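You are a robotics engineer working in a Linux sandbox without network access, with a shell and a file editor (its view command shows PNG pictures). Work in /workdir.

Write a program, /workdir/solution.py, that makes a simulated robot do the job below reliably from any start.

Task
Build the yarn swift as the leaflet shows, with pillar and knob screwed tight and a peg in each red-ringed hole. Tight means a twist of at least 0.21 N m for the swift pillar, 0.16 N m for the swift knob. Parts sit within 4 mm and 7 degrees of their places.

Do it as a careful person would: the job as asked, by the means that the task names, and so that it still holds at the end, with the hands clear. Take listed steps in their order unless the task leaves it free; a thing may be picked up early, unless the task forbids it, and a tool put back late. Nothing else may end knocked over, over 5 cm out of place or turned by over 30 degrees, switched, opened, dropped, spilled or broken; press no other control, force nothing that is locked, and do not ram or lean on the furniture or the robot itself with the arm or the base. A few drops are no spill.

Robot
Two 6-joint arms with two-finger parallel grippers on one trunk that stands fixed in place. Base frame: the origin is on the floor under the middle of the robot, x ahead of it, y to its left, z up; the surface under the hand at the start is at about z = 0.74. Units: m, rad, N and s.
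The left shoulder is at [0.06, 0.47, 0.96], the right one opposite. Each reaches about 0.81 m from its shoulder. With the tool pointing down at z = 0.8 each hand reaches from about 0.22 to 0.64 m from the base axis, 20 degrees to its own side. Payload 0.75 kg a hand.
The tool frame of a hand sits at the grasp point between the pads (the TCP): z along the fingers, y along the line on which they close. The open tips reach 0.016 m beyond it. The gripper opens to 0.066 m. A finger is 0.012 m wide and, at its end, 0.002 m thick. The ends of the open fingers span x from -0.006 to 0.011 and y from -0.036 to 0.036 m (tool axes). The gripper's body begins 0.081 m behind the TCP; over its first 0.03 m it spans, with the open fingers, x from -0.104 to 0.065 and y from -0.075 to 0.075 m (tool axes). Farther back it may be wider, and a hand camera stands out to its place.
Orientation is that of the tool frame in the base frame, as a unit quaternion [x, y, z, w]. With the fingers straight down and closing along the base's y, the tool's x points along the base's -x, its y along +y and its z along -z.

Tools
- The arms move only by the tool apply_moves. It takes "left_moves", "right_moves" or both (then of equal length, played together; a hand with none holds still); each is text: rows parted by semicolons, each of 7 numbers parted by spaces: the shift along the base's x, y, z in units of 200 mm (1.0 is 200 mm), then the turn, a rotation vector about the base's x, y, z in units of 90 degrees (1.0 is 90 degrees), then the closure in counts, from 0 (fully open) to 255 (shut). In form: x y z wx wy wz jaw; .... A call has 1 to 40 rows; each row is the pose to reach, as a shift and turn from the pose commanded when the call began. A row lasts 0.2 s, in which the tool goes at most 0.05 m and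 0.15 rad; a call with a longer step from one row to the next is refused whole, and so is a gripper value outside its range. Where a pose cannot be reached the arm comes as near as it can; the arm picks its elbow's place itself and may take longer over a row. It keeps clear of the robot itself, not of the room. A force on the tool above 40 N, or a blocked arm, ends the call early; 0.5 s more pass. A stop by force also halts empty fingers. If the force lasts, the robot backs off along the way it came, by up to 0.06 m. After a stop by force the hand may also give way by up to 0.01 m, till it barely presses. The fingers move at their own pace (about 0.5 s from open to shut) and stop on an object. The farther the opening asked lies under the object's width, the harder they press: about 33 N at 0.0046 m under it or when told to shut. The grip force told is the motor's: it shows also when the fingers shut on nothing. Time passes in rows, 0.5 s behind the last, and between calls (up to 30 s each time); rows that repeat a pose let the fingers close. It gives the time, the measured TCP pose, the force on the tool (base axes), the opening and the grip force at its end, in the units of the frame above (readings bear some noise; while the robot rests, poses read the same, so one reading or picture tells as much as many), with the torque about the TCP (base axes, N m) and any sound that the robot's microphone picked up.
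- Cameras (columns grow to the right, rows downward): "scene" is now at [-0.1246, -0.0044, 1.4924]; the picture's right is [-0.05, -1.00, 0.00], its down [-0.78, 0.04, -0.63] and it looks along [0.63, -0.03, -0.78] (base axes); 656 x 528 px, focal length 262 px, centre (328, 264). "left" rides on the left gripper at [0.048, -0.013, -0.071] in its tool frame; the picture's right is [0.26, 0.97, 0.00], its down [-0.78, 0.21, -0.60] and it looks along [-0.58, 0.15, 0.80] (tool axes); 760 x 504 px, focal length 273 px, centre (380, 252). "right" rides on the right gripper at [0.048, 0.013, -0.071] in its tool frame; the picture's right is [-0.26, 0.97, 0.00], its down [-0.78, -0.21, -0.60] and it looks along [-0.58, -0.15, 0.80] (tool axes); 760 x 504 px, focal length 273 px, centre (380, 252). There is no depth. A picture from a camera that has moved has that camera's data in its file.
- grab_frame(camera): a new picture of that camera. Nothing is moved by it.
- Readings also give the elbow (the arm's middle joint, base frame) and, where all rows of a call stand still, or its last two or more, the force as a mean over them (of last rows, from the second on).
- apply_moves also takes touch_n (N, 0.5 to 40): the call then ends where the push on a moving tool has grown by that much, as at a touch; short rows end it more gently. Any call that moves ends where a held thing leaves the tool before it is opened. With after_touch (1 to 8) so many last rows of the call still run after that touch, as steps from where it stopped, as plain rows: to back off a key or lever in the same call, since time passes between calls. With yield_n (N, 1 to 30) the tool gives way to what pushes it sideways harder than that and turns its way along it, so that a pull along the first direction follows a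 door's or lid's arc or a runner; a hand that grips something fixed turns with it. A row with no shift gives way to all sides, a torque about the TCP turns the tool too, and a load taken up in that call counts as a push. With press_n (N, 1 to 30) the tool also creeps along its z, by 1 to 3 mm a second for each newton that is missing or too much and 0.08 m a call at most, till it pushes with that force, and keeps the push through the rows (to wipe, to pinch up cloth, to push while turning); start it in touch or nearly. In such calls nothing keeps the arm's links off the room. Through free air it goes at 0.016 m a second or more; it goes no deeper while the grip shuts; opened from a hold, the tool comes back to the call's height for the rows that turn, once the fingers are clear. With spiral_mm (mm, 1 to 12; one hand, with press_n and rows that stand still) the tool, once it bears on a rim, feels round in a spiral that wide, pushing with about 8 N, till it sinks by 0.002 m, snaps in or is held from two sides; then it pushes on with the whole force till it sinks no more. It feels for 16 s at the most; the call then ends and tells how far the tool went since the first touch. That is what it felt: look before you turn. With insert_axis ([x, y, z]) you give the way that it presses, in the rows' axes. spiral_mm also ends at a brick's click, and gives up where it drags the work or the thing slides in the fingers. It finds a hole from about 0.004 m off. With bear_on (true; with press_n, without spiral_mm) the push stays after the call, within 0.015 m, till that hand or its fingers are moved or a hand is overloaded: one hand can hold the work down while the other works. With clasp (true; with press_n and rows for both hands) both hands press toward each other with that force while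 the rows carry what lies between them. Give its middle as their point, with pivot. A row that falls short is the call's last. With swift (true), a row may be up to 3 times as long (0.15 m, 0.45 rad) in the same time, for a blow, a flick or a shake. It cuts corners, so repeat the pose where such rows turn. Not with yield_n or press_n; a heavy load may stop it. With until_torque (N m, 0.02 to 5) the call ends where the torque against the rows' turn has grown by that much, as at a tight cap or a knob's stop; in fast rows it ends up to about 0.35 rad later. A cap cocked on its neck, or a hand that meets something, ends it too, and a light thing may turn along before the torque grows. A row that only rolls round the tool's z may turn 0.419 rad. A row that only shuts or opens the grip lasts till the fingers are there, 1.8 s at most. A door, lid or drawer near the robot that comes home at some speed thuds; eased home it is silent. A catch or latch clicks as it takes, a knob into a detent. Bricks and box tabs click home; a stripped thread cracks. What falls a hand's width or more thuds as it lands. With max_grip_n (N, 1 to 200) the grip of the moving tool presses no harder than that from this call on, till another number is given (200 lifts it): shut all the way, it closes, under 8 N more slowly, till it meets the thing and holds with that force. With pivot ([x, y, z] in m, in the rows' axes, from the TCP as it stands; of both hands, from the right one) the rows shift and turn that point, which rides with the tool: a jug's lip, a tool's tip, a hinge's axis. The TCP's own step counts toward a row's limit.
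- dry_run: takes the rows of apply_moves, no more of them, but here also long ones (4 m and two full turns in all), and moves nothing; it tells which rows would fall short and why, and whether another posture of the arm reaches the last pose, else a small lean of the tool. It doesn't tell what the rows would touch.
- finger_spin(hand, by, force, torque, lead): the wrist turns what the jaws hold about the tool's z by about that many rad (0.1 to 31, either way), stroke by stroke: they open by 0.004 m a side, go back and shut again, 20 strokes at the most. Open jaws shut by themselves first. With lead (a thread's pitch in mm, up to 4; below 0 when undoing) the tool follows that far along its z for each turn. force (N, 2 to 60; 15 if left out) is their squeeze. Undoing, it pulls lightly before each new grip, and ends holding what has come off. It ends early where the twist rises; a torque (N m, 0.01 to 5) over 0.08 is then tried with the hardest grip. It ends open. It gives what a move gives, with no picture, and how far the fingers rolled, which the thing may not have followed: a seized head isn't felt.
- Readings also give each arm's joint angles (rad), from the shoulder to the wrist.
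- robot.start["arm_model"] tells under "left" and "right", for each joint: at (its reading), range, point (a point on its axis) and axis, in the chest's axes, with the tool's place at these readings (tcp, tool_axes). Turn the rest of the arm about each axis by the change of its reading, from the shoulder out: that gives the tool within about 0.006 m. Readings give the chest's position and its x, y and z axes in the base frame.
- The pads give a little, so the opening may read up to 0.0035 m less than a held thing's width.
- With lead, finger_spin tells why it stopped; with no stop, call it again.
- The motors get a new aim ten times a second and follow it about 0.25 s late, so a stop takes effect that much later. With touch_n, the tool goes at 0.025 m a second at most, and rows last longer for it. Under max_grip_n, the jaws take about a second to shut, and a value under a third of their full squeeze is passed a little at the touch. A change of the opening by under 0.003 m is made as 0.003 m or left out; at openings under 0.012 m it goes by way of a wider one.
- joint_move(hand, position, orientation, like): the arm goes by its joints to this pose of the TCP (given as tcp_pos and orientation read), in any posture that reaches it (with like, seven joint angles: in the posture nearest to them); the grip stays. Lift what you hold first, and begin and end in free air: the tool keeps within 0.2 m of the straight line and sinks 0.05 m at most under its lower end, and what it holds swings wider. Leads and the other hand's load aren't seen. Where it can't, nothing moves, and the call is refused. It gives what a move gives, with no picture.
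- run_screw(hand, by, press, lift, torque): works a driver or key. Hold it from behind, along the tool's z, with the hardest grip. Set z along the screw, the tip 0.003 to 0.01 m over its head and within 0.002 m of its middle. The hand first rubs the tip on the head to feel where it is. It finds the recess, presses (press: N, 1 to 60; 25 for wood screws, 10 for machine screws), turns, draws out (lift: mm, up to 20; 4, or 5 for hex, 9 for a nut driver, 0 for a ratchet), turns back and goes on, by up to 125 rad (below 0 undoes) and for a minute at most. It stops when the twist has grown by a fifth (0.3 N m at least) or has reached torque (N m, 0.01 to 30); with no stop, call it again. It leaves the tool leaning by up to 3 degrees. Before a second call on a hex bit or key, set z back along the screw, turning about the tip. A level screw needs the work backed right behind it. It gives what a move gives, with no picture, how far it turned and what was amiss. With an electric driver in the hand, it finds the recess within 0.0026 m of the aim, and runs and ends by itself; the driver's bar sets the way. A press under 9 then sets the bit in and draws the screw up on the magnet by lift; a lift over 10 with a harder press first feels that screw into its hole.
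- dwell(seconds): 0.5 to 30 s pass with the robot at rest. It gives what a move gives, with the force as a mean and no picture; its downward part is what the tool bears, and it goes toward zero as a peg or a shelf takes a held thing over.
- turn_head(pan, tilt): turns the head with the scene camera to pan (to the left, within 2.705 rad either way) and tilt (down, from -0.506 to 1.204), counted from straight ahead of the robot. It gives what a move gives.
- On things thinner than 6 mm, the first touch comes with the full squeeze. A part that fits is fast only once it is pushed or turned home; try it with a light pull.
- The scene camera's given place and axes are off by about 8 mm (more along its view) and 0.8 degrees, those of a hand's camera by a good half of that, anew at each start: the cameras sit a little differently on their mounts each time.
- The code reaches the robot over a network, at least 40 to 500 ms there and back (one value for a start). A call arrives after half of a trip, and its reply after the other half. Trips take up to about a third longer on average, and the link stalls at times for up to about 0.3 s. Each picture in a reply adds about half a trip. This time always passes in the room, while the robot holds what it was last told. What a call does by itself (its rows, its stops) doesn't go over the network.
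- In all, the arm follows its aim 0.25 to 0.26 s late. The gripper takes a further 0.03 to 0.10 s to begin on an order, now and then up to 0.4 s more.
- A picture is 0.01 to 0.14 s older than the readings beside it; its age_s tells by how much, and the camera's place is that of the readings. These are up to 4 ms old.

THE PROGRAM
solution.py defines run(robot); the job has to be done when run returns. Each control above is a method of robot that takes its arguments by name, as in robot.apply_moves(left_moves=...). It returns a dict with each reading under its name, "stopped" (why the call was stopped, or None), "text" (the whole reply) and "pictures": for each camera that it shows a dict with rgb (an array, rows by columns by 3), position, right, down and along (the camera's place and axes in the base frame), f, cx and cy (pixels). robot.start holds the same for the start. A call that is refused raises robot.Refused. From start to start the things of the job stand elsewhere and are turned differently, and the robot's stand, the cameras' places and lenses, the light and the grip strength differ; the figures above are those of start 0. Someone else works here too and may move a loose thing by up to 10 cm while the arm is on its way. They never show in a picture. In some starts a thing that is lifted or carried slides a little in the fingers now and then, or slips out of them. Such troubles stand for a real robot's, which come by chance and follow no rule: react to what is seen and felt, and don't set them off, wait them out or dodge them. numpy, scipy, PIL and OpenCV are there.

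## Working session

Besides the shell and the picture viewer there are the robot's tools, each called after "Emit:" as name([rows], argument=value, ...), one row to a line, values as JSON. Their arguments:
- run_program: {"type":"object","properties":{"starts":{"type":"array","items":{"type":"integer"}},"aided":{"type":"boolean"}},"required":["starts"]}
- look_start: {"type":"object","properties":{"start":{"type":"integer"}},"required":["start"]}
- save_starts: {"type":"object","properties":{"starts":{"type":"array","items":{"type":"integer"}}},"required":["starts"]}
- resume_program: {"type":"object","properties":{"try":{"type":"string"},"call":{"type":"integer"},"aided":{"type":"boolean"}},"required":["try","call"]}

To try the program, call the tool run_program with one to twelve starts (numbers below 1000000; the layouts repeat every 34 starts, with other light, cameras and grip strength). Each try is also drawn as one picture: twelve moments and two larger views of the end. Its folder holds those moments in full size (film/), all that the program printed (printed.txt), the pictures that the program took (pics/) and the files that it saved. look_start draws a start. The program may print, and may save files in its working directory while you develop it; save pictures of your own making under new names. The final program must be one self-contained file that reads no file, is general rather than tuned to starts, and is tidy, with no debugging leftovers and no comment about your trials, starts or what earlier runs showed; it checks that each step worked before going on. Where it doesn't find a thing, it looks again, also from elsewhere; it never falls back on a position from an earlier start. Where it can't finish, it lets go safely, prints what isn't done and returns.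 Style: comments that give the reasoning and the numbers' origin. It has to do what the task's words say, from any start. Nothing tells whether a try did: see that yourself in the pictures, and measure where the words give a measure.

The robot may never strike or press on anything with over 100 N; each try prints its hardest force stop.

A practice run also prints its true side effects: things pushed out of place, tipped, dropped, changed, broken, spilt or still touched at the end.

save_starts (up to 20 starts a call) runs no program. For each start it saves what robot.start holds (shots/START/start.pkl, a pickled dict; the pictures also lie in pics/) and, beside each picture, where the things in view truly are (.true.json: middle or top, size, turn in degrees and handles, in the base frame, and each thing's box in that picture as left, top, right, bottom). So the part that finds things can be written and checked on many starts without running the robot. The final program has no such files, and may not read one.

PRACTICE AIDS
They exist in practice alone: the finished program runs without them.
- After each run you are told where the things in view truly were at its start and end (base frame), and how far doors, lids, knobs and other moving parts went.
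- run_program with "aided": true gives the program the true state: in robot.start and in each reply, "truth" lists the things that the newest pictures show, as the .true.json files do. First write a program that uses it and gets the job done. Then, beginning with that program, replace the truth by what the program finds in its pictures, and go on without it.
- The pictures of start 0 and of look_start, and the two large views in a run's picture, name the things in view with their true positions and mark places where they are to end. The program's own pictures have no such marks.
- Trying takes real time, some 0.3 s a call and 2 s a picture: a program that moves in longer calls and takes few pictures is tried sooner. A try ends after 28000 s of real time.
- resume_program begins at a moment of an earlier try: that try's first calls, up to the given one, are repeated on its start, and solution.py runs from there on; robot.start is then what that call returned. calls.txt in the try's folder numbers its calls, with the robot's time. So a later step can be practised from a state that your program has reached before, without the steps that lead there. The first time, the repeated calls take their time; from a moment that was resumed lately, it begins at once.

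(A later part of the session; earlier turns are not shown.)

View /workdir/dev/t.png

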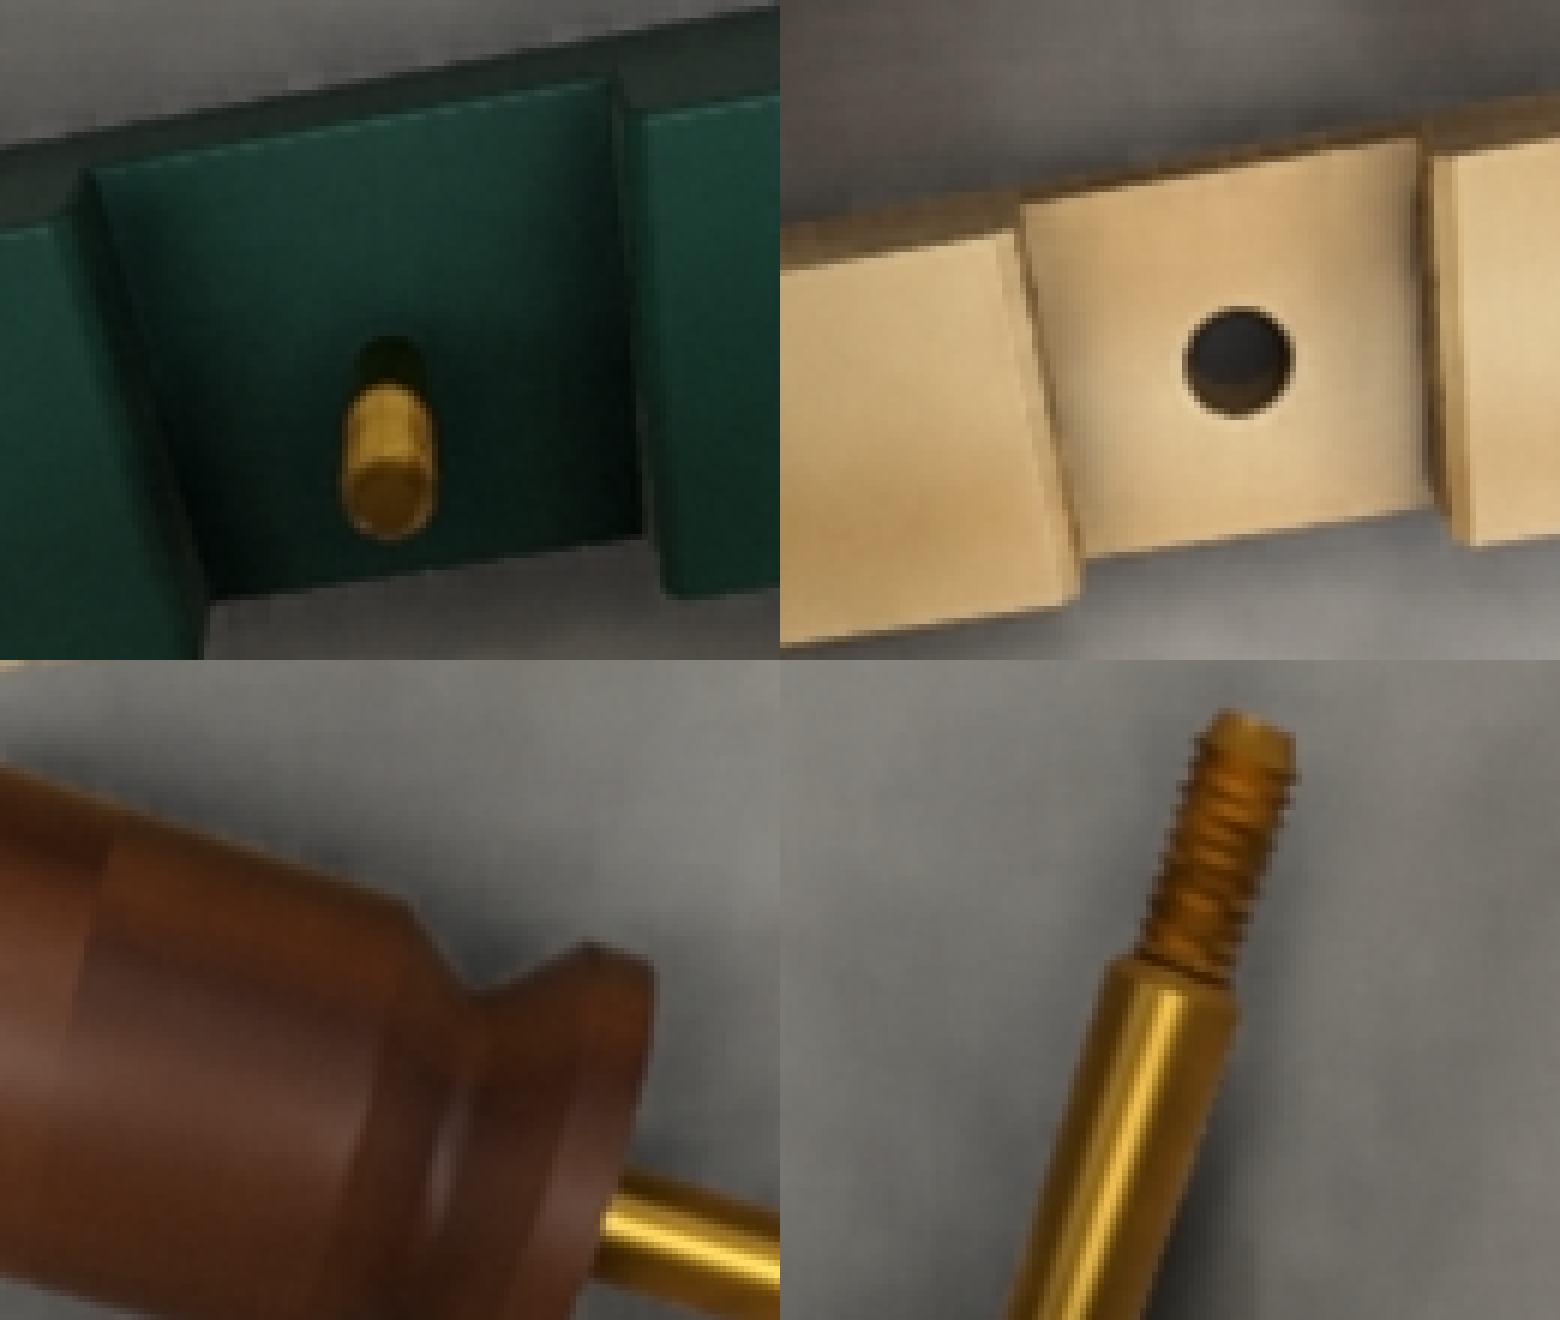

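```bash
mkdir -p /workdir/src; cd /workdir; cat > dev/v0.py <<'E'
import numpy as np, cv2, pickle
from scipy.spatial.transform import Rotation as Rot
def pose(p=(0,0,0),R=None):
    T=np.eye(4); T[:3,3]=p
    if R is not None: T[:3,:3]=R
    return T
def rot(v): return Rot.from_rotvec(v).as_matrix()
def rv(R): return Rot.from_matrix(R[:3,:3]).as_rotvec()
def ap(T,P): return P@T[:3,:3].T+T[:3,3]
inv=np.linalg.inv
class Shape:
    def __init__(s): s.e=[]; s.solids=[]
    def box(s,lo,hi,skip=()):
        lo,hi=np.array(lo,float),np.array(hi,float); I=np.eye(3)
        s.solids.append(np.vstack([np.c_[I,-hi],np.c_[-I,lo]]))
        for a in range(3):
            b,c=(a+1)%3,(a+2)%3
            for sb in(-1,1):
                for sc in(-1,1):
                    p=lo.copy(); p[b]=hi[b] if sb>0 else lo[b]; p[c]=hi[c] if sc>0 else lo[c]
                    q=p.copy(); q[a]=hi[a]
                    s.e.append(np.r_[p,q,sb*I[b],sc*I[c],1])
        return s
    def prism(s,prof,w):
        # profile in x,z counter-clockwise
        n=len(prof); P=np.array(prof,float); D=np.roll(P,-1,0)-P; N=np.c_[D[:,1],0*D[:,0],-D[:,0]]; N/=np.linalg.norm(N,axis=1)[:,None]
        for i in range(n):
            a,b=P[i],P[(i+1)%n]
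            for sg in(-1,1): s.e.append(np.r_[a[0],sg*w,a[1],b[0],sg*w,b[1],N[i],0,sg,0,1])
            if D[i-1,0]*D[i,1]-D[i-1,1]*D[i,0]>0: s.e.append(np.r_[a[0],-w,a[1],a[0],w,a[1],N[i-1],N[i],float(N[i-1]@N[i]<0.5)])
        return s
    def solid(s,lo,hi):
        I=np.eye(3); s.solids.append(np.vstack([np.c_[I,-np.array(hi)],np.c_[-I,np.array(lo)]])); return s
    def circle(s,c,r,n=24,up=1):
        a=np.arange(n+1)*2*np.pi/n; r=r*(1+np.pi**2/n**2/3)
        P=np.c_[c[0]+r*np.cos(a),c[1]+r*np.sin(a),c[2]+0*a]
        for i in range(n): s.e.append(np.r_[P[i],P[i+1],0,0,up,0,0,up,2])
        return s
    def lathe(s,prof,n=48):
        P=np.array(prof,float); D=np.diff(P,axis=0); N=np.c_[D[:,1],-D[:,0]]; N/=np.linalg.norm(N,axis=1)[:,None]
        a=np.arange(n)*2*np.pi/n; h=np.pi/n
        def ring(r,z,a): return np.c_[r*np.cos(a),r*np.sin(a),z+0*a]
        for i in range(len(D)):
            if abs(D[i,1])>1e-6:
                s.e+=list(np.c_[ring(*P[i],a),ring(*P[i+1],a),ring(*N[i],a-h),ring(*N[i],a+h),0*a])
                if D[i,1]>0:
                    nn=ring(*N[i],a[::2]); s.solids.append(np.vstack([np.c_[nn,-np.sum(nn*ring(*P[i]*[np.cos(2*h),1],a[::2]),1)],[0,0,1,-P[i+1,1]],[0,0,-1,P[i,1]]]))
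            if i and D[i-1,0]*D[i,1]-D[i-1,1]*D[i,0]>0:
                s.e+=list(np.c_[ring(*P[i],a-h),ring(*P[i],a+h),ring(*N[i-1],a),ring(*N[i],a),0*a+float(N[i-1]@N[i]<0.5)])
        return s
    def done(s): s.e=np.array(s.e); return s
def hidden(shape,P,eye,margin=2e-4):
    out=np.zeros(len(P),bool); D=eye-P
    for S in shape.solids:
        f=P@S[:,:3].T+S[:,3]+margin; g=D@S[:,:3].T
        with np.errstate(all='ignore'): t=-f/g
        t0=np.max(np.where(g<0,t,0),1); t1=np.min(np.where(g>0,t,1),1)
        out|=t1>np.maximum(t0,0)
    return out
class View:
    def __init__(s,pic):
        s.rgb=pic['rgb']; s.f=pic['f']; s.c=np.array([pic['cx'],pic['cy']])-0.5
        R=np.c_[pic['right'],pic['down'],pic['along']]; U,_,V=np.linalg.svd(R); s.T=pose(pic['position'],U@V)
        s.im=cv2.GaussianBlur(s.rgb.astype('f'),(0,0),0.6); s.h,s.w=s.rgb.shape[:2]
    def proj(s,P): return P[:,:2]/np.maximum(P[:,2:],1e-3)*s.f+s.c
    def get(s,im,uv): return cv2.remap(im,uv[...,0].astype('f'),uv[...,1].astype('f'),cv2.INTER_LINEAR,borderMode=cv2.BORDER_REPLICATE)
def samples(view,shape,T,gap=3):
    eye=inv(T)[:3,3]; e=shape.e; mid=(e[:,:3]+e[:,3:6])/2; d=eye-mid; d/=np.linalg.norm(d,axis=1)[:,None]
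    a,b=np.sum(e[:,6:9]*d,1),np.sum(e[:,9:12]*d,1)
    sil=(a>0)!=(b>0); keep=sil|((e[:,12]>0)&(a>0)&(b>0))
    e,sil,a,b,mid=e[keep],sil[keep],a[keep],b[keep],mid[keep]
    L=np.linalg.norm(e[:,3:6]-e[:,:3],axis=1)*view.f/np.linalg.norm(eye-mid,axis=1)/gap
    cum=np.r_[0,np.cumsum(L)]; k=np.arange(0.5,cum[-1],1.0); i=np.searchsorted(cum,k)-1; t=((k-cum[i])/L[i])[:,None]
    P=e[i,:3]*(1-t)+e[i,3:6]*t; tan=e[i,3:6]-e[i,:3]; tan/=np.linalg.norm(tan,axis=1)[:,None]
    outw=e[i,6:9]+e[i,9:12]
    C=ap(T,P); uv=view.proj(C)
    ok=(C[:,2]>0.02)&(uv>3).all(1)&(uv<[view.w-4,view.h-4]).all(1)&~hidden(shape,P,eye)
    tv=view.proj(ap(T,P+tan*1e-4))-uv; n=np.c_[tv[:,1],-tv[:,0]]; n/=np.linalg.norm(n,axis=1)[:,None]+1e-12
    n*=np.where(np.sum((view.proj(ap(T,P+outw*1e-4))-uv)*n,1)<0,-1,1)[:,None]
    kind=np.where(sil[i],0,e[i,12]).astype(int)
    return P[ok],uv[ok],n[ok],kind[ok]
def jac(view,T,P,n):
    C=ap(T,P); z=C[:,2:]
    g=np.c_[n/z,-np.sum(n*C[:,:2],1)/z[:,0]**2]*view.f
    return np.c_[g,np.cross(C-T[:3,3],g)]
def bump(T,x): return pose(T[:3,3]+x[:3],rot(x[3:])@T[:3,:3])
def diff(T,T0): return np.r_[T[:3,3]-T0[:3,3],rv(T[:3,:3]@T0[:3,:3].T)]
def fit(view,shape,T,sig,inside,reach=(24,16,10,6,4,3,2.5,2.5)):
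    T0=T.copy(); W0=np.diag(1/np.array(sig)**2)
    for L in reach:
        P,uv,n,kind=samples(view,shape,T)
        if L>6: m=kind==0; P,uv,n,kind=P[m],uv[m],n[m],kind[m]
        if len(P)<8: return T,None,0
        t=np.arange(-L-2.5,L+2.6,0.5); q=uv[:,None]+t[None,:,None]*n[:,None]
        pr=view.get(view.im,q); g=np.linalg.norm(pr[:,6:-4]-pr[:,4:-6],axis=2)
        ins=view.get(inside,q); tt=t[5:-5]
        like=np.where((kind==0)[:,None],(ins[:,:-10]+(0.15 if L<=6 else 0))*(1.05-ins[:,10:]),np.maximum(ins[:,:-10],ins[:,10:]))
        peak=np.zeros_like(g,bool); peak[:,1:-1]=(g[:,1:-1]>=g[:,:-2])&(g[:,1:-1]>g[:,2:])
        dark=view.get(view.dark,q); free=np.maximum(dark[:,:-10],dark[:,10:])<0.3
        sc=peak*free*like*g**2/(g**2+8**2)*np.exp(-0.5*(tt/L)**2)
        j=np.clip(sc.argmax(1),1,len(tt)-2); r=np.arange(len(j)); w=sc[r,j]
        a,b,c=g[r,j-1],g[r,j],g[r,j+1]; d=tt[j]+0.25*(a-c)/np.minimum(a-2*b+c,-1e-6)
        w=np.where(w>0.12,w,0); d=np.where(w>0,d,0)
        J=jac(view,T,P,n); x=np.zeros(6); x0=diff(T,T0)
        for k in range(6):
            s=max(0.4,L/(2+k)) if L>3 else 0.4; res=d-J@x; ww=w/(1+(res/s)**2)/max(s,0.7)**2
            H=J.T@(J*ww[:,None]); x=np.linalg.solve(H+W0,J.T@(ww*d)-W0@x0)
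        T=bump(T,x)
    view.dbg=(P,uv,n,kind,d,w,res)
    return T,H,np.mean((w>0)&(abs(res)<1))
def bar(L,W,H,up,ch=0.002,cl=0.0005):
    a=W/2+cl; l=L/2
    pr=[(-l,0),(l,0),(l,H),(a+ch,H),(a,H-ch),(a,H/2),(-a,H/2),(-a,H-ch),(-a-ch,H),(-l,H)]
    if not up: pr=[(x,H-z) for x,z in pr[::-1]]
    s=Shape().prism(pr,W/2).solid((-l,-W/2,0),(-a-ch/2,W/2,H)).solid((a+ch/2,-W/2,0),(l,W/2,H))
    return s.solid((-l,-W/2,0 if up else H/2),(l,W/2,H/2 if up else H))
def classes(v):
    im=v.im+4; g=im.mean(2); sat=(im.max(2)-im.min(2))/g
    m=(sat<0.3)&(g>50)&(g<220); white=np.median(im[m]/g[m][:,None],axis=0); v.level=np.median(g[m])
    im=im/white; u=np.log(im[...,0]/im[...,1]); w=np.log(im[...,2]/im[...,1])
    st=lambda x,a,b: np.clip((x-a)/(b-a),0,1).astype('f')
    v.u,v.w_,v.g=u,w,g
    v.cl={'green':st(-u,0.05,0.2),'pale':st(-w,0.15,0.3)*st(-u,-0.35,-0.25),'brown':st(u,0.15,0.3)}
    v.dark=cv2.dilate(((g<0.27*v.level)&(abs(u)<0.17)).astype('f'),np.ones((2,2)))
    v.dark=cv2.morphologyEx(v.dark,cv2.MORPH_OPEN,np.ones((7,7)))
def draw(v,items,s=2):
    im=cv2.resize(v.rgb[:,:,::-1],None,fx=s,fy=s,interpolation=cv2.INTER_CUBIC)
    for shape,T in items:
        P,uv,n,kind=samples(v,shape,T)
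        for p,k in zip(uv,kind): cv2.circle(im,tuple(np.round(((p+0.5)*s-0.5)*16).astype(int)),12,[(0,0,255),(255,128,0),(255,0,255)][k],-1,cv2.LINE_AA,4)
    return im
E
cat > dev/t1.py <<'E'
import sys; sys.path.insert(0,'/workdir/dev')
from v0 import *
np.set_printoptions(precision=2,suppress=True,linewidth=200)
L=pickle.load(open('/workdir/runs/006_start5/log.pkl','rb'))
foot=bar(.24,.036,.022,1).done(); cross=bar(.24,.036,.022,0).done(); lo=bar(.32,.03,.018,1).done(); up=bar(.32,.03,.018,0).done()
B=[(foot,[0.387,-0.013],89,'green'),(cross,[0.462,-0.479],20,'green'),(lo,[0.434,-0.327],2,'pale'),(up,[0.472,-0.384],0,'pale')]
ims=[];res=[]
for i,(h,rd,pic,tr) in enumerate(L[:17]):
    v=View(pic); classes(v); it=[]
    for k,(sh,p,yaw,c) in enumerate(B):
        W=pose([*p,0.74],rot([0,0,np.radians(yaw)])); T0=inv(v.T)@W
        if T0[2,3]<0.03 or np.linalg.norm(T0[:3,3])>0.26: continue
        T,H,q=fit(v,sh,T0,[.01]*3+[.08]*3,v.cl[c],(35,24,16,10,6,4,3,2.5,2.5))
        if H is None: continue
        cam=W@inv(T); d=diff(cam,v.T)
        print(i,k,'q %.2f'%q,d[:3]*1000,np.degrees(d[3:]),'sd',np.sqrt(np.diag(inv(H+np.eye(6))))*[1e3,1e3,1e3,57,57,57],rd[h+'_joint angles'])
        it.append((sh,T)); res.append((i,k,T))
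    ims.append(draw(v,it,1))
pickle.dump(res,open('/workdir/dev/res.pkl','wb'))
cv2.imwrite('/workdir/dev/t.png',np.vstack([np.hstack([ims[a],ims[b]]) for a,b in((0,3),(9,12),(13,14))]))
E
python3 dev/t1.py
```

```text
0 0 q 0.94 [-12.53   6.02  -0.58] [-0.07 -3.73  4.52] sd [0.09 0.04 0.05 0.08 0.05 0.03] [0.925, 0.915, 0.0, 0.963, -0.003, 1.264, 0.929]
1 0 q 0.92 [-9.65  6.94 -0.29] [-0.43 -2.89  4.04] sd [0.1  0.05 0.07 0.13 0.07 0.04] [0.916, 0.934, 0.0, 0.813, 0.002, 1.395, 0.918]
2 0 q 0.74 [-7.8   5.85  0.22] [-0.21 -3.24  4.1 ] sd [0.1  0.08 0.15 0.18 0.15 0.07] [0.937, 0.97, 0.0, 0.803, 0.023, 1.375, 0.161]
3 0 q 0.91 [-7.44  6.38  1.38] [ 0.11 -4.4   4.06] sd [0.09 0.13 0.23 0.15 0.24 0.17] [0.951, 0.979, 0.0, 0.787, 0.021, 1.382, -0.62]
4 0 q 0.56 [ -2.16 -10.5    4.47] [ 1.73 -2.75  3.94] sd [0.15 0.19 0.23 0.24 0.18 0.11] [0.948, 0.922, 0.0, 0.941, 0.014, 1.306, -1.426]
5 0 q 0.67 [-5.26 12.8   5.55] [ 1.05 -2.39  4.04] sd [0.16 0.11 0.23 0.2  0.14 0.08] [0.93, 0.934, 0.0, 0.853, 0.035, 1.407, -3.053]
6 0 q 0.62 [-5.23 12.08  5.81] [ 0.65 -2.4   4.22] sd [0.17 0.12 0.2  0.24 0.17 0.09] [0.93, 0.934, 0.0, 0.853, 0.024, 1.4, -3.053]
7 0 q 0.63 [-5.25 11.95  5.68] [ 0.74 -2.34  4.18] sd [0.15 0.12 0.2  0.22 0.16 0.08] [0.932, 0.934, 0.0, 0.855, 0.021, 1.393, -3.054]
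8 0 q 0.64 [-5.2 12.3  5.7] [ 0.66 -2.31  4.22] sd [0.15 0.12 0.21 0.23 0.18 0.08] [0.932, 0.934, 0.0, 0.857, 0.021, 1.393, -3.054]
9 2 q 0.93 [-0.25  5.03  2.49] [-2.07 -3.52  5.59] sd [0.12 0.06 0.15 0.12 0.07 0.03] [0.365, 0.469, 0.0, 1.794, -0.019, 0.92, -1.22]
9 3 q 1.00 [-9.29  4.12  2.22] [-1.7  -3.35  5.42] sd [760.89  75.01  81.91   2.59   0.35   0.32] [0.365, 0.469, 0.0, 1.794, -0.019, 0.92, -1.22]
10 2 q 0.72 [15.22  5.14  2.86] [-1.95 -1.96  6.51] sd [0.33 0.08 0.15 0.17 0.13 0.04] [0.374, 0.229, 0.0, 2.189, -0.01, 0.719, -1.183]
10 3 q 1.00 [-0.4   2.09  1.38] [-0.72 -3.4   5.72] sd [0.13 0.12 0.28 0.66 0.12 0.12] [0.374, 0.229, 0.0, 2.189, -0.01, 0.719, -1.183]
11 2 q 0.86 [-0.97  4.7   3.16] [-2.85 -3.52  4.96] sd [0.17 0.1  0.32 0.17 0.25 0.06] [0.243, 0.705, 0.0, 1.353, 0.007, 1.08, -1.328]
11 3 q 1.00 [-1.17  3.7   2.81] [-2.56 -3.31  4.84] sd [0.2  0.19 0.32 0.75 0.17 0.14] [0.243, 0.705, 0.0, 1.353, 0.007, 1.08, -1.328]
12 1 q 0.95 [0.48 8.99 6.9 ] [-6.01 -3.79  5.9 ] sd [0.2  0.09 0.09 0.11 0.08 0.04] [0.028, 0.447, 0.0, 1.847, 0.007, 0.86, -1.716]
12 2 q 0.61 [3.11 2.93 5.76] [-3.17 -2.78  5.89] sd [0.17 0.24 0.62 0.25 0.3  0.12] [0.028, 0.447, 0.0, 1.847, 0.007, 0.86, -1.716]
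12 3 q 0.54 [0.72 2.69 4.17] [-2.88 -2.96  5.46] sd [0.16 0.08 0.28 0.2  0.12 0.03] [0.028, 0.447, 0.0, 1.847, 0.007, 0.86, -1.716]
13 1 q 0.52 [-7.39  6.56  2.82] [-1.14 -2.09  5.8 ] sd [0.21 0.11 0.47 0.21 0.26 0.07] [0.155, 0.442, 0.0, 1.819, 0.007, 0.93, 1.532]
13 2 q 0.84 [-0.86  6.46  1.9 ] [-1.67 -0.62  5.6 ] sd [143.74 334.34 371.58  13.52  11.14   9.91] [0.155, 0.442, 0.0, 1.819, 0.007, 0.93, 1.532]
13 3 q 0.98 [-6.91  6.28 -0.29] [-1.62 -2.12  5.32] sd [0.21 0.05 0.1  0.12 0.06 0.03] [0.155, 0.442, 0.0, 1.819, 0.007, 0.93, 1.532]
14 1 q 1.00 [-4.32  0.06  1.86] [-2.47 -2.04  4.91] sd [0.16 0.17 0.42 0.25 0.21 0.12] [0.166, 0.305, 0.0, 1.745, 0.019, 1.134, 0.175]
14 2 q 0.76 [-8.77  3.04 -1.23] [-3.4  -3.07  4.78] sd [0.27 0.4  0.65 0.29 0.26 0.24] [0.166, 0.305, 0.0, 1.745, 0.019, 1.134, 0.175]
14 3 q 1.00 [-3.39 -0.32 -1.86] [-2.45 -2.28  4.78] sd [0.8  1.08 0.96 0.68 1.94 1.43] [0.166, 0.305, 0.0, 1.745, 0.019, 1.134, 0.175]
15 1 q 0.78 [-4.52  1.81  2.5 ] [-1.79 -2.03  5.56] sd [0.23 0.07 0.36 0.17 0.17 0.15] [0.253, 0.066, 0.0, 2.342, 0.003, 0.705, 0.241]
15 2 q 0.82 [-5.59  2.35 -0.78] [-2.72 -2.59  5.81] sd [0.23 0.47 0.65 0.11 0.17 0.15] [0.253, 0.066, 0.0, 2.342, 0.003, 0.705, 0.241]
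15 3 q 1.00 [-5.88  0.41 -1.7 ] [-1.8  -2.59  5.66] sd [0.24 0.14 0.25 0.15 0.62 0.53] [0.253, 0.066, 0.0, 2.342, 0.003, 0.705, 0.241]
```

View /workdir/dev/t.png

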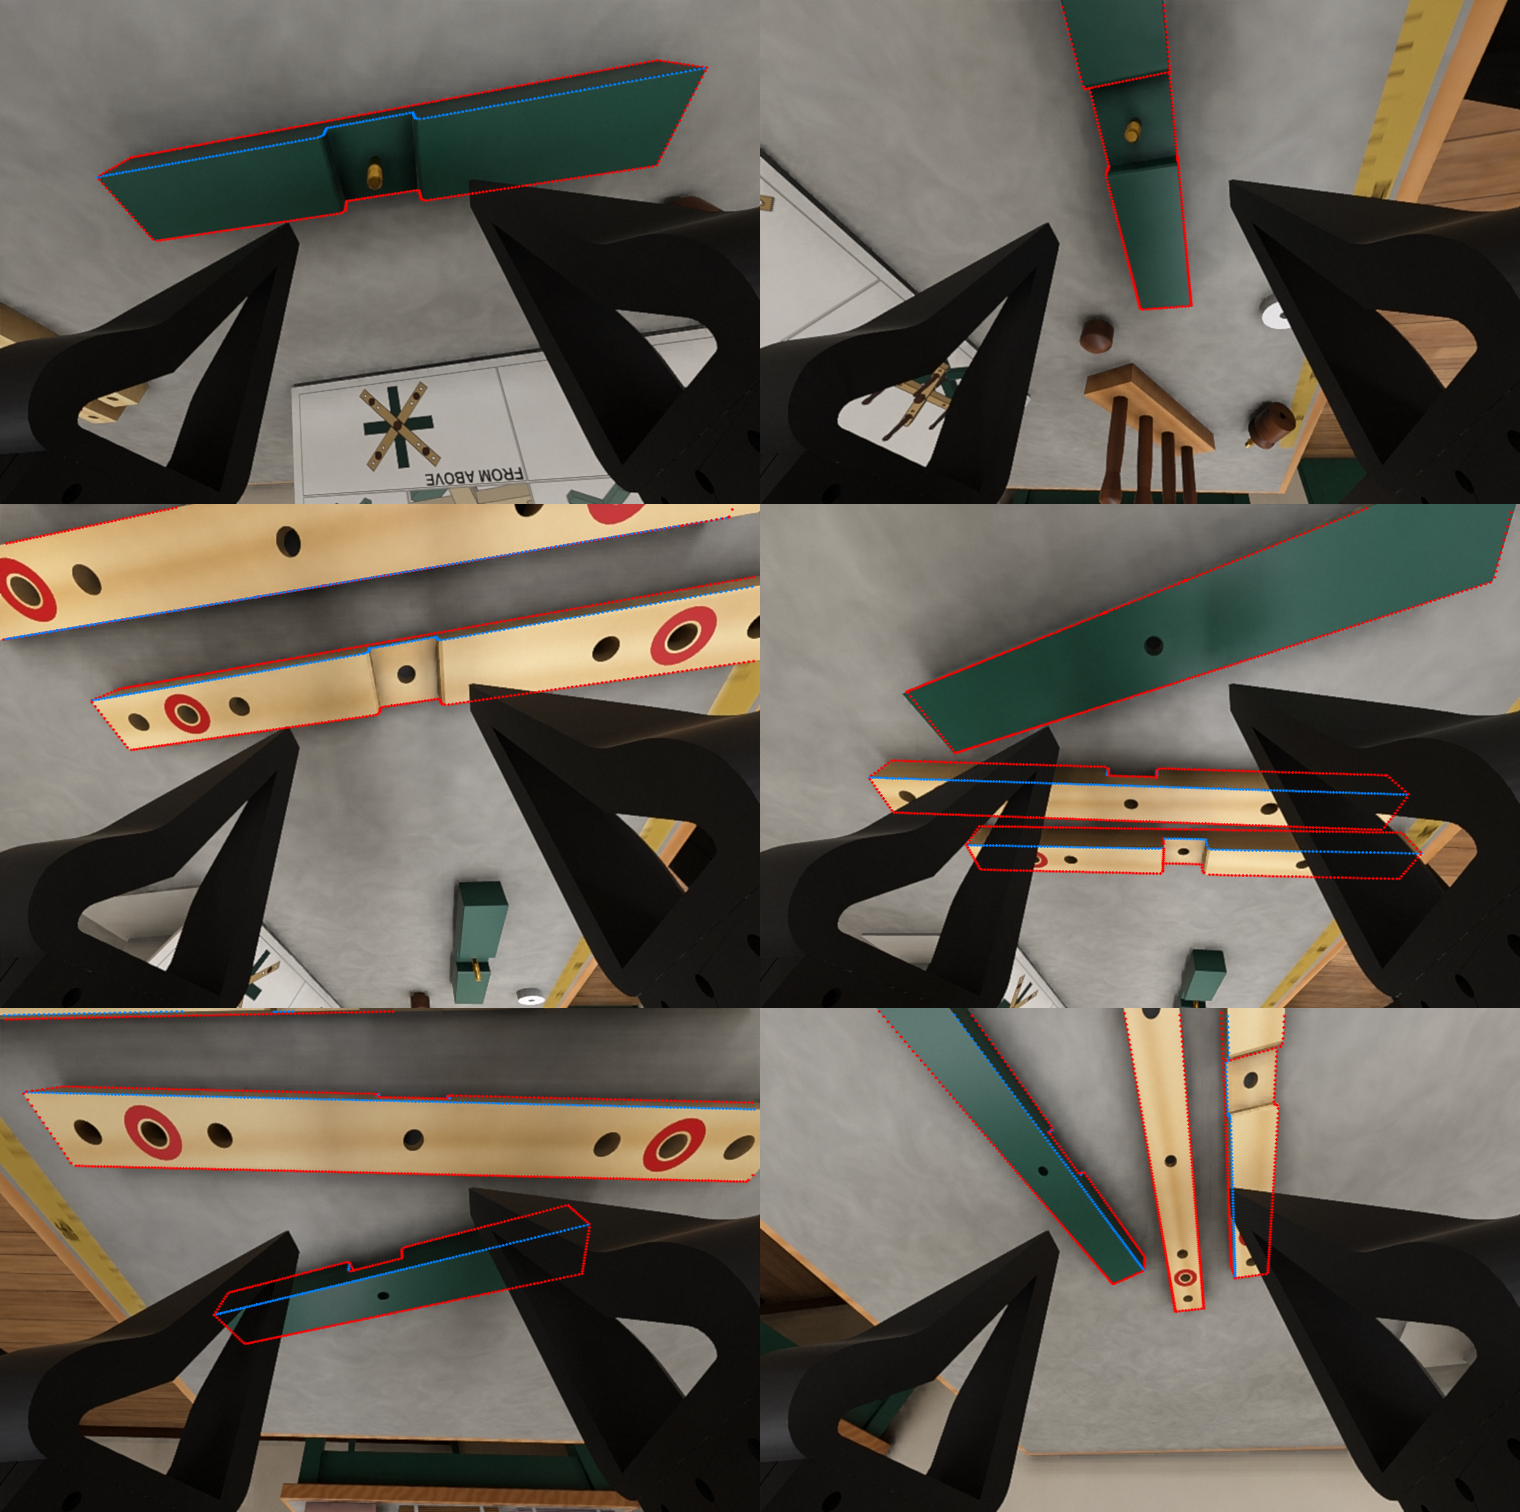

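```bash
cd /workdir; cat > dev/t2.py <<'E'
import sys; sys.path.insert(0,'/workdir/dev')
from v0 import *
L=pickle.load(open('/workdir/runs/006_start5/log.pkl','rb'))
res={(i,k):T for i,k,T in pickle.load(open('/workdir/dev/res.pkl','rb'))}
def rect(v,T,O,ex,ey,xr,yr,s=1e-4,grid=0.005):
    X,Y=np.meshgrid(np.arange(*xr,s),np.arange(*yr,s))
    P=np.array(O)+X[...,None]*np.array(ex)+Y[...,None]*np.array(ey)
    uv=v.proj(ap(T,P.reshape(-1,3))).reshape(*X.shape,2).astype('f')
    im=cv2.remap(v.rgb[:,:,::-1].copy(),uv[...,0].copy(),uv[...,1].copy(),cv2.INTER_CUBIC)
    im=(255*(im/255.)**0.7).astype(np.uint8)
    for x in np.arange(np.ceil(xr[0]/grid)*grid,xr[1],grid):
        c=int(round((x-xr[0])/s)); im[::4,min(c,im.shape[1]-1)]=(255,255,0); cv2.putText(im,'%d'%round(x*1000),(c+1,12),0,0.4,(0,0,255),1)
    for y in np.arange(np.ceil(yr[0]/grid)*grid,yr[1],grid):
        c=int(round((y-yr[0])/s)); im[min(c,im.shape[0]-1),::4]=(255,255,0); cv2.putText(im,'%d'%round(y*1000),(1,c-1),0,0.4,(0,0,255),1)
    return im
if __name__=='__main__':
    V=lambda i:View(L[i][2])
    X,Y,Z=np.eye(3)
    r1=rect(V(13),res[13,3],[0,0,.018],X,Y,(-0.165,0.015),(-.02,.02))
    r2=rect(V(9),res[9,2],[0,0,.018],X,Y,(-0.015,0.165),(-.02,.02))
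    r3=np.hstack([rect(V(9),res[9,2],[0,0,.009],X,Y,(-0.03,0.03),(-.02,.02)),rect(V(0),res[0,0],[0,0,.011],X,Y,(-0.03,0.03),(-.02,.02)),rect(V(12),res[12,1],[0,0,.022],X,Y,(-0.03,0.03),(-.02,.02))])
    r4=np.hstack([rect(V(12),res[12,3],[0,-.015,0],X,Z,(-0.03,0.03),(-.005,.035)),rect(V(0),res[0,0],[0,0,0],X,Z,(-0.03,0.03),(-.0,.04)),rect(V(13),res[13,1],[0,.018,0],X,Z,(-0.03,0.03),(-.005,.035))])
    cv2.imwrite('/workdir/dev/t.png',np.vstack([r[:400,:1800] for r in(r1,r2,r3,r4)]))
E
python3 dev/t2.py
```

```text
(no output)
```

View /workdir/dev/t.png

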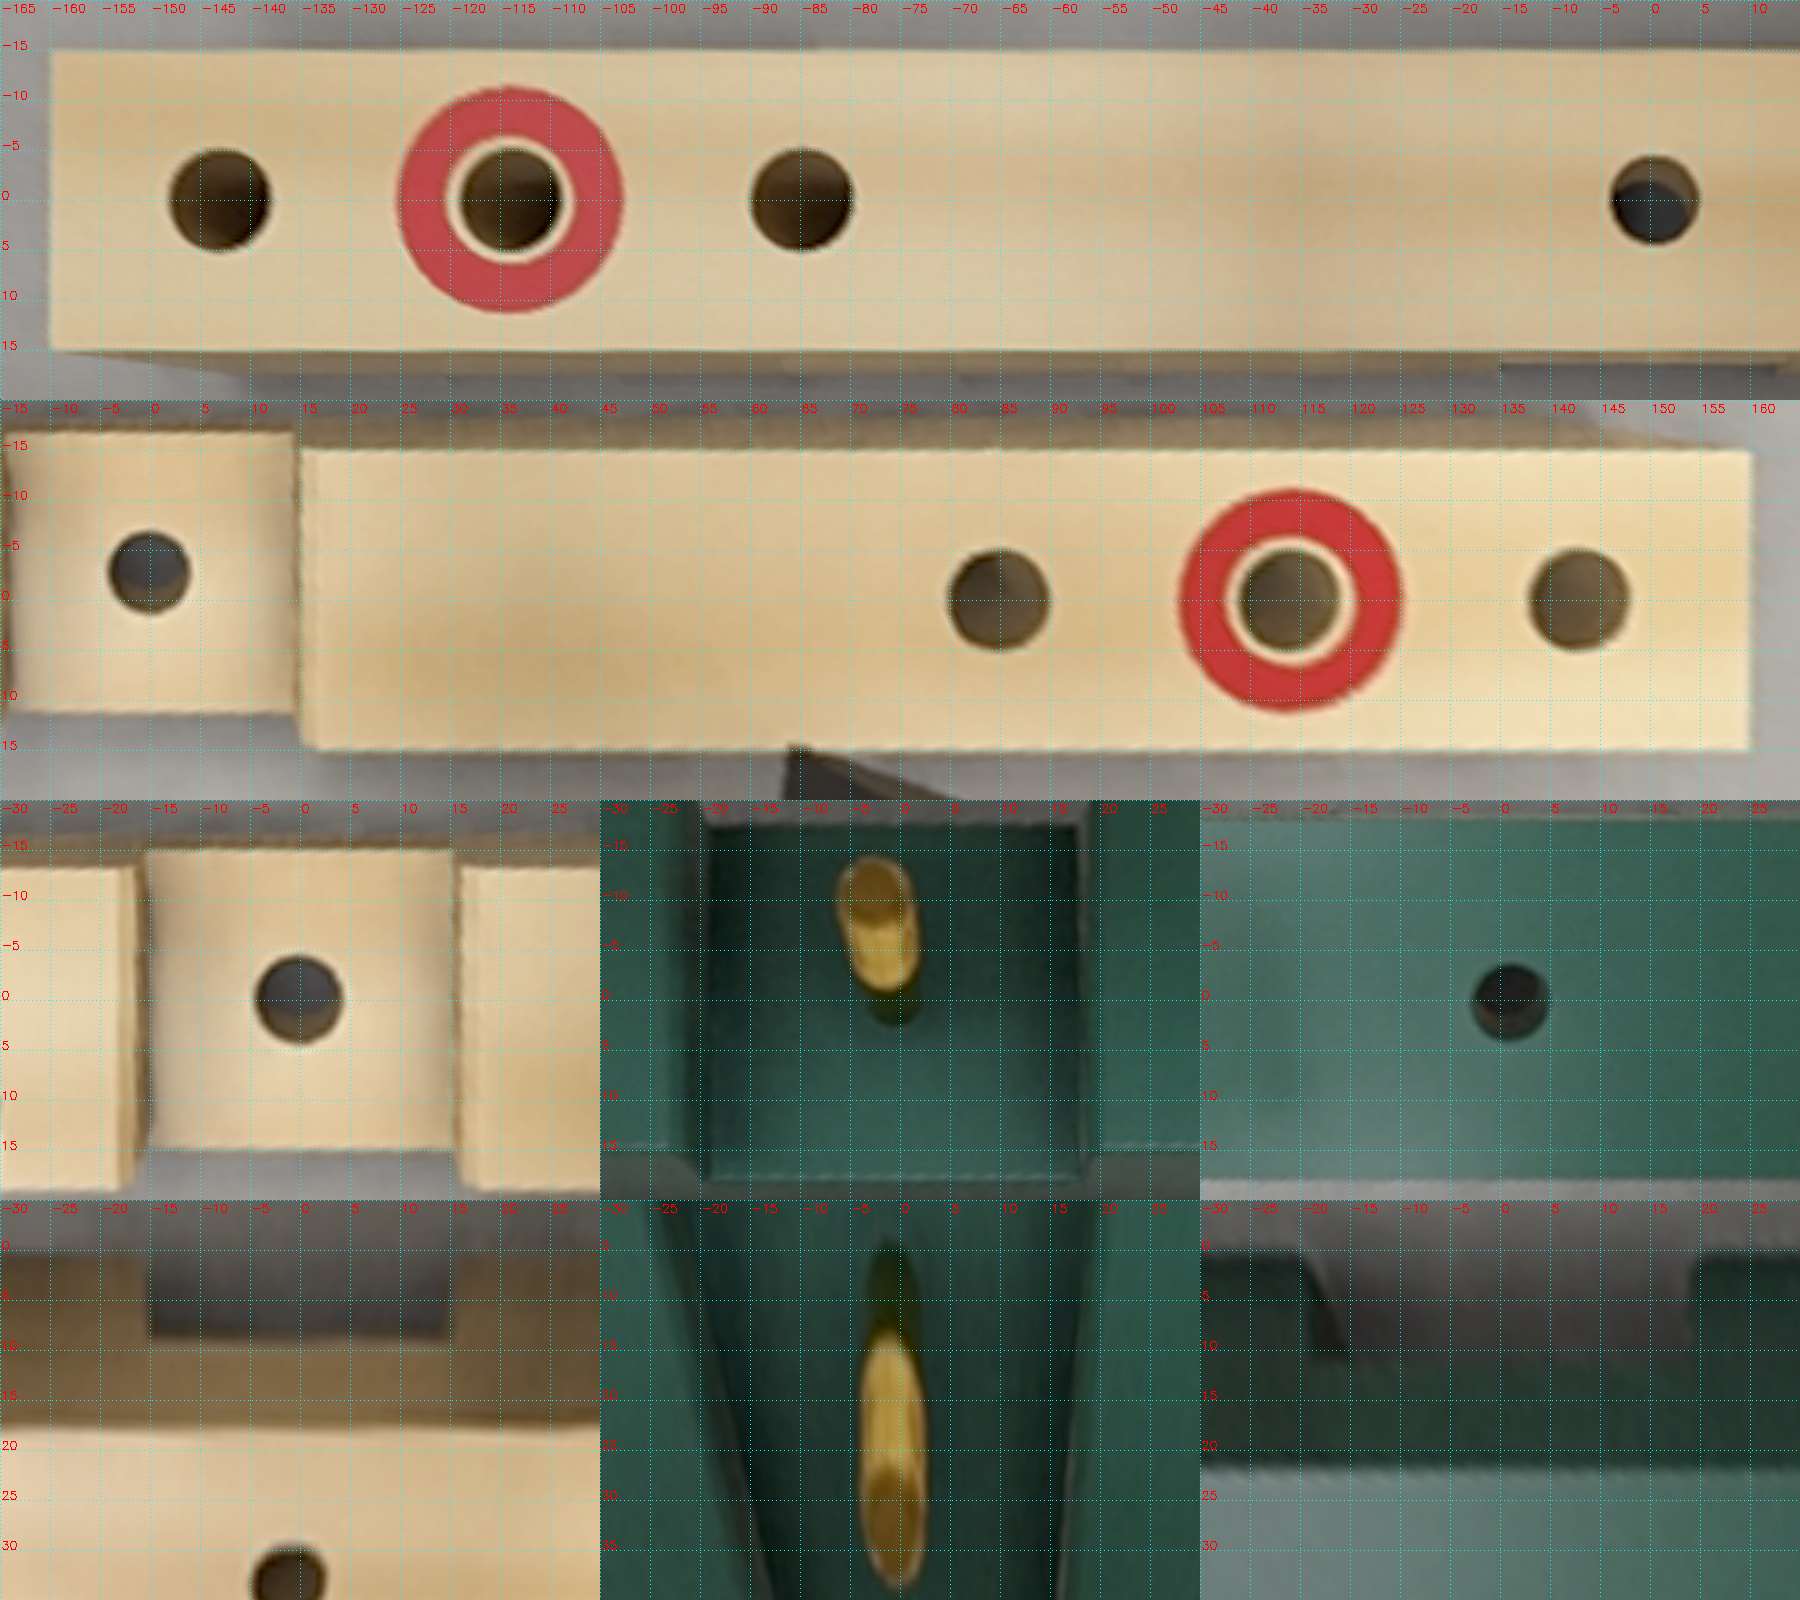

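```bash
cd /workdir; cat > dev/t3.py <<'E'
import sys; sys.path.insert(0,'/workdir/dev')
from v0 import *
from scipy.optimize import least_squares
np.set_printoptions(precision=2,suppress=True,linewidth=200)
L=pickle.load(open('/workdir/runs/006_start5/log.pkl','rb'))
def arm(up):
    s=bar(.32,.03,.018,up,ch=.0015,cl=.0004).circle((0,0,.009 if up else .018),.0044)
    for g in(-1,1):
        for x in(.085,.114,.143): s.circle((g*x,0,.018),.0051)
        s.circle((g*.114,0,.018),.0113)
    return s.done()
foot=bar(.24,.036,.022,1).lathe([(0,.022),(.003,.022),(.003,.034),(0,.034)]).done(); cross=bar(.24,.036,.022,0).circle((0,0,.022),.0038).done(); lo=arm(1); up=arm(0)
B=[(foot,[0.387,-0.013],89,'green'),(cross,[0.462,-0.479],20,'green'),(lo,[0.434,-0.327],2,'pale'),(up,[0.472,-0.384],0,'pale')]
res=pickle.load(open('/workdir/dev/res.pkl','rb'))
M=[]; Vs={}
for i,k,T in res:
    if (i,k) in((9,3),(13,2),(14,3),(4,0)): continue
    if i not in Vs: Vs[i]=View(L[i][2]); classes(Vs[i])
    v=Vs[i]
    T,H,q=fit(v,B[k][0],T,[.01]*3+[.08]*3,v.cl[B[k][3]],(10,6,6,4,4,3,2.5,2.5))
    P,uv,n,kind,d,w,r=v.dbg; m=w>0
    M.append((i,k,T,P[m],(uv+n*d[:,None])[m],n[m],w[m],kind[m])); print(i,k,'%.2f'%q,'rms %.2f'%np.sqrt(np.mean(np.clip(r[m],-1,1)**2)),[('%.2f'%np.median(r[m&(kind==j)]) if (m&(kind==j)).any() else '') for j in range(3)])
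ids=sorted(Vs); f0=L[0][2]['f']; print('f',f0,L[0][2]['cx'],L[0][2]['cy'])
cam0={}
for i,k,T,*_ in M: cam0.setdefault(i,pose([*B[k][1],.74],rot([0,0,np.radians(B[k][2])]))@inv(T))
def unpack(x):
    Ws=[pose([B[k][1][0]+x[4+3*k],B[k][1][1]+x[5+3*k],.74],rot([0,0,np.radians(B[k][2])+x[6+3*k]])) for k in range(4)]
    cams={i:bump(cam0[i],x[16+6*j:22+6*j]) for j,i in enumerate(ids)}
    return Ws,cams
def fun(x,free):
    Ws,cams=unpack(x); out=[x[4:16]/np.tile([.0003,.0003,.005],4)*3,x[:4]*np.where(free,1e-3,1e4)]
    for i,k,T,P,uv,n,w,kind in M:
        C=ap(inv(cams[i])@Ws[k],P); p=C[:,:2]/C[:,2:]; p=p*(1+x[3]*np.sum(p*p,1))[:,None]
        out.append(np.sum((p*(f0+x[0])+[379.5+x[1],251.5+x[2]]-uv)*n,1)*np.sqrt(w))
    return np.concatenate(out)
for free in([0,0,0,0],[1,1,1,1]):
    s=least_squares(fun,np.zeros(16+6*len(ids)),loss='cauchy',f_scale=0.4,args=(np.array(free,bool),),x_scale='jac',max_nfev=40)
    print(s.cost,s.x[:3],s.x[3]*100,s.x[4:16]*1000)
    Ws,cams=unpack(s.x)
    if not free[0]: pickle.dump(cams,open('/workdir/dev/cams.pkl','wb'))
for i in ids:
    d=diff(cams[i],Vs[i].T); print(i,d[:3]*1e3,np.degrees(d[3:]),L[i][1]['right_joint angles'])
E
time python3 dev/t3.py
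```

```text
0 0 0.88 rms 0.39 ['-0.24', '-0.03', '']
1 0 0.86 rms 0.39 ['-0.02', '0.05', '']
2 0 0.68 rms 0.32 ['-0.03', '-0.00', '']
3 0 0.79 rms 0.25 ['0.01', '1.31', '']
5 0 0.62 rms 0.29 ['0.02', '-0.04', '']
6 0 0.59 rms 0.33 ['0.00', '-0.06', '']
7 0 0.59 rms 0.31 ['0.02', '-0.03', '']
8 0 0.61 rms 0.31 ['0.03', '-0.01', '']
9 2 0.94 rms 0.29 ['-0.02', '0.03', '0.01']
10 2 0.58 rms 0.50 ['-0.19', '0.01', '0.32']
10 3 0.95 rms 0.17 ['0.02', '', '0.04']
11 2 0.87 rms 0.28 ['0.01', '0.04', '0.05']
11 3 0.98 rms 0.20 ['-0.00', '', '0.09']
12 1 0.94 rms 0.24 ['-0.01', '-0.00', '0.03']
12 2 0.56 rms 0.30 ['-0.07', '-0.08', '0.08']
12 3 0.48 rms 0.28 ['0.04', '0.03', '-0.00']
13 1 0.53 rms 0.22 ['-0.03', '0.01', '-0.09']
13 3 0.97 rms 0.30 ['-0.12', '-0.02', '0.11']
14 1 0.99 rms 0.18 ['-0.06', '-0.01', '-0.20']
14 2 0.68 rms 0.31 ['0.02', '0.06', '0.01']
15 1 0.77 rms 0.33 ['-0.12', '0.05', '0.43']
15 2 0.68 rms 0.46 ['0.07', '0.09', '-0.17']
15 3 0.97 rms 0.26 ['0.05', '0.01', '-0.02']
f 273.2 380.0 252.0
292.5871772776496 [-0.  0. -0.] 0.03980103824247507 [-0.   -0.   -0.   -0.    0.39 -2.88 -0.52 -0.01 -0.2   0.47  0.2   2.29]
280.1504419380142 [-5.21  0.65 -3.75] 0.040329086270958873 [-0.    0.   -0.   -0.    0.08 -2.17 -0.52 -0.23 -0.04  0.45 -0.01  2.46]
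0 [-11.86   6.34  -3.1 ] [-0.01 -3.53  4.52] [0.925, 0.915, 0.0, 0.963, -0.003, 1.264, 0.929]
1 [-9.24  6.95 -3.5 ] [-0.3  -2.83  4.05] [0.916, 0.934, 0.0, 0.813, 0.002, 1.395, 0.918]
2 [-7.36  7.12 -2.88] [-0.61 -3.05  4.13] [0.937, 0.97, 0.0, 0.803, 0.023, 1.375, 0.161]
3 [-7.19  8.27 -1.16] [-0.66 -4.22  4.12] [0.951, 0.979, 0.0, 0.787, 0.021, 1.382, -0.62]
5 [-5.82 11.21  2.34] [ 1.53 -2.65  4.06] [0.93, 0.934, 0.0, 0.853, 0.035, 1.407, -3.053]
6 [-5.8  11.12  2.42] [ 1.12 -2.67  4.25] [0.93, 0.934, 0.0, 0.853, 0.024, 1.4, -3.053]
7 [-5.94 10.53  2.54] [ 1.28 -2.68  4.18] [0.932, 0.934, 0.0, 0.855, 0.021, 1.393, -3.054]
8 [-5.89 10.94  2.54] [ 1.2  -2.65  4.22] [0.932, 0.934, 0.0, 0.857, 0.021, 1.393, -3.054]
9 [-0.53  5.39 -0.37] [-2.38 -3.35  5.6 ] [0.365, 0.469, 0.0, 1.794, -0.019, 0.92, -1.22]
10 [ 0.28  5.33 -0.66] [-2.31 -3.24  5.89] [0.374, 0.229, 0.0, 2.189, -0.01, 0.719, -1.183]
11 [-1.    5.61  0.44] [-3.38 -3.24  4.99] [0.243, 0.705, 0.0, 1.353, 0.007, 1.08, -1.328]
12 [1.81 3.85 2.42] [-3.71 -2.77  5.76] [0.028, 0.447, 0.0, 1.847, 0.007, 0.86, -1.716]
13 [-6.62  5.49 -3.22] [-1.35 -2.14  5.46] [0.155, 0.442, 0.0, 1.819, 0.007, 0.93, 1.532]
14 [-2.83  1.84 -5.  ] [-3.02 -1.77  4.95] [0.166, 0.305, 0.0, 1.745, 0.019, 1.134, 0.175]
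15 [-3.15  1.21 -4.09] [-2.18 -1.76  5.87] [0.253, 0.066, 0.0, 2.342, 0.003, 0.705, 0.241]
real	0m22.597s
user	0m35.464s
sys	0m0.535s
```

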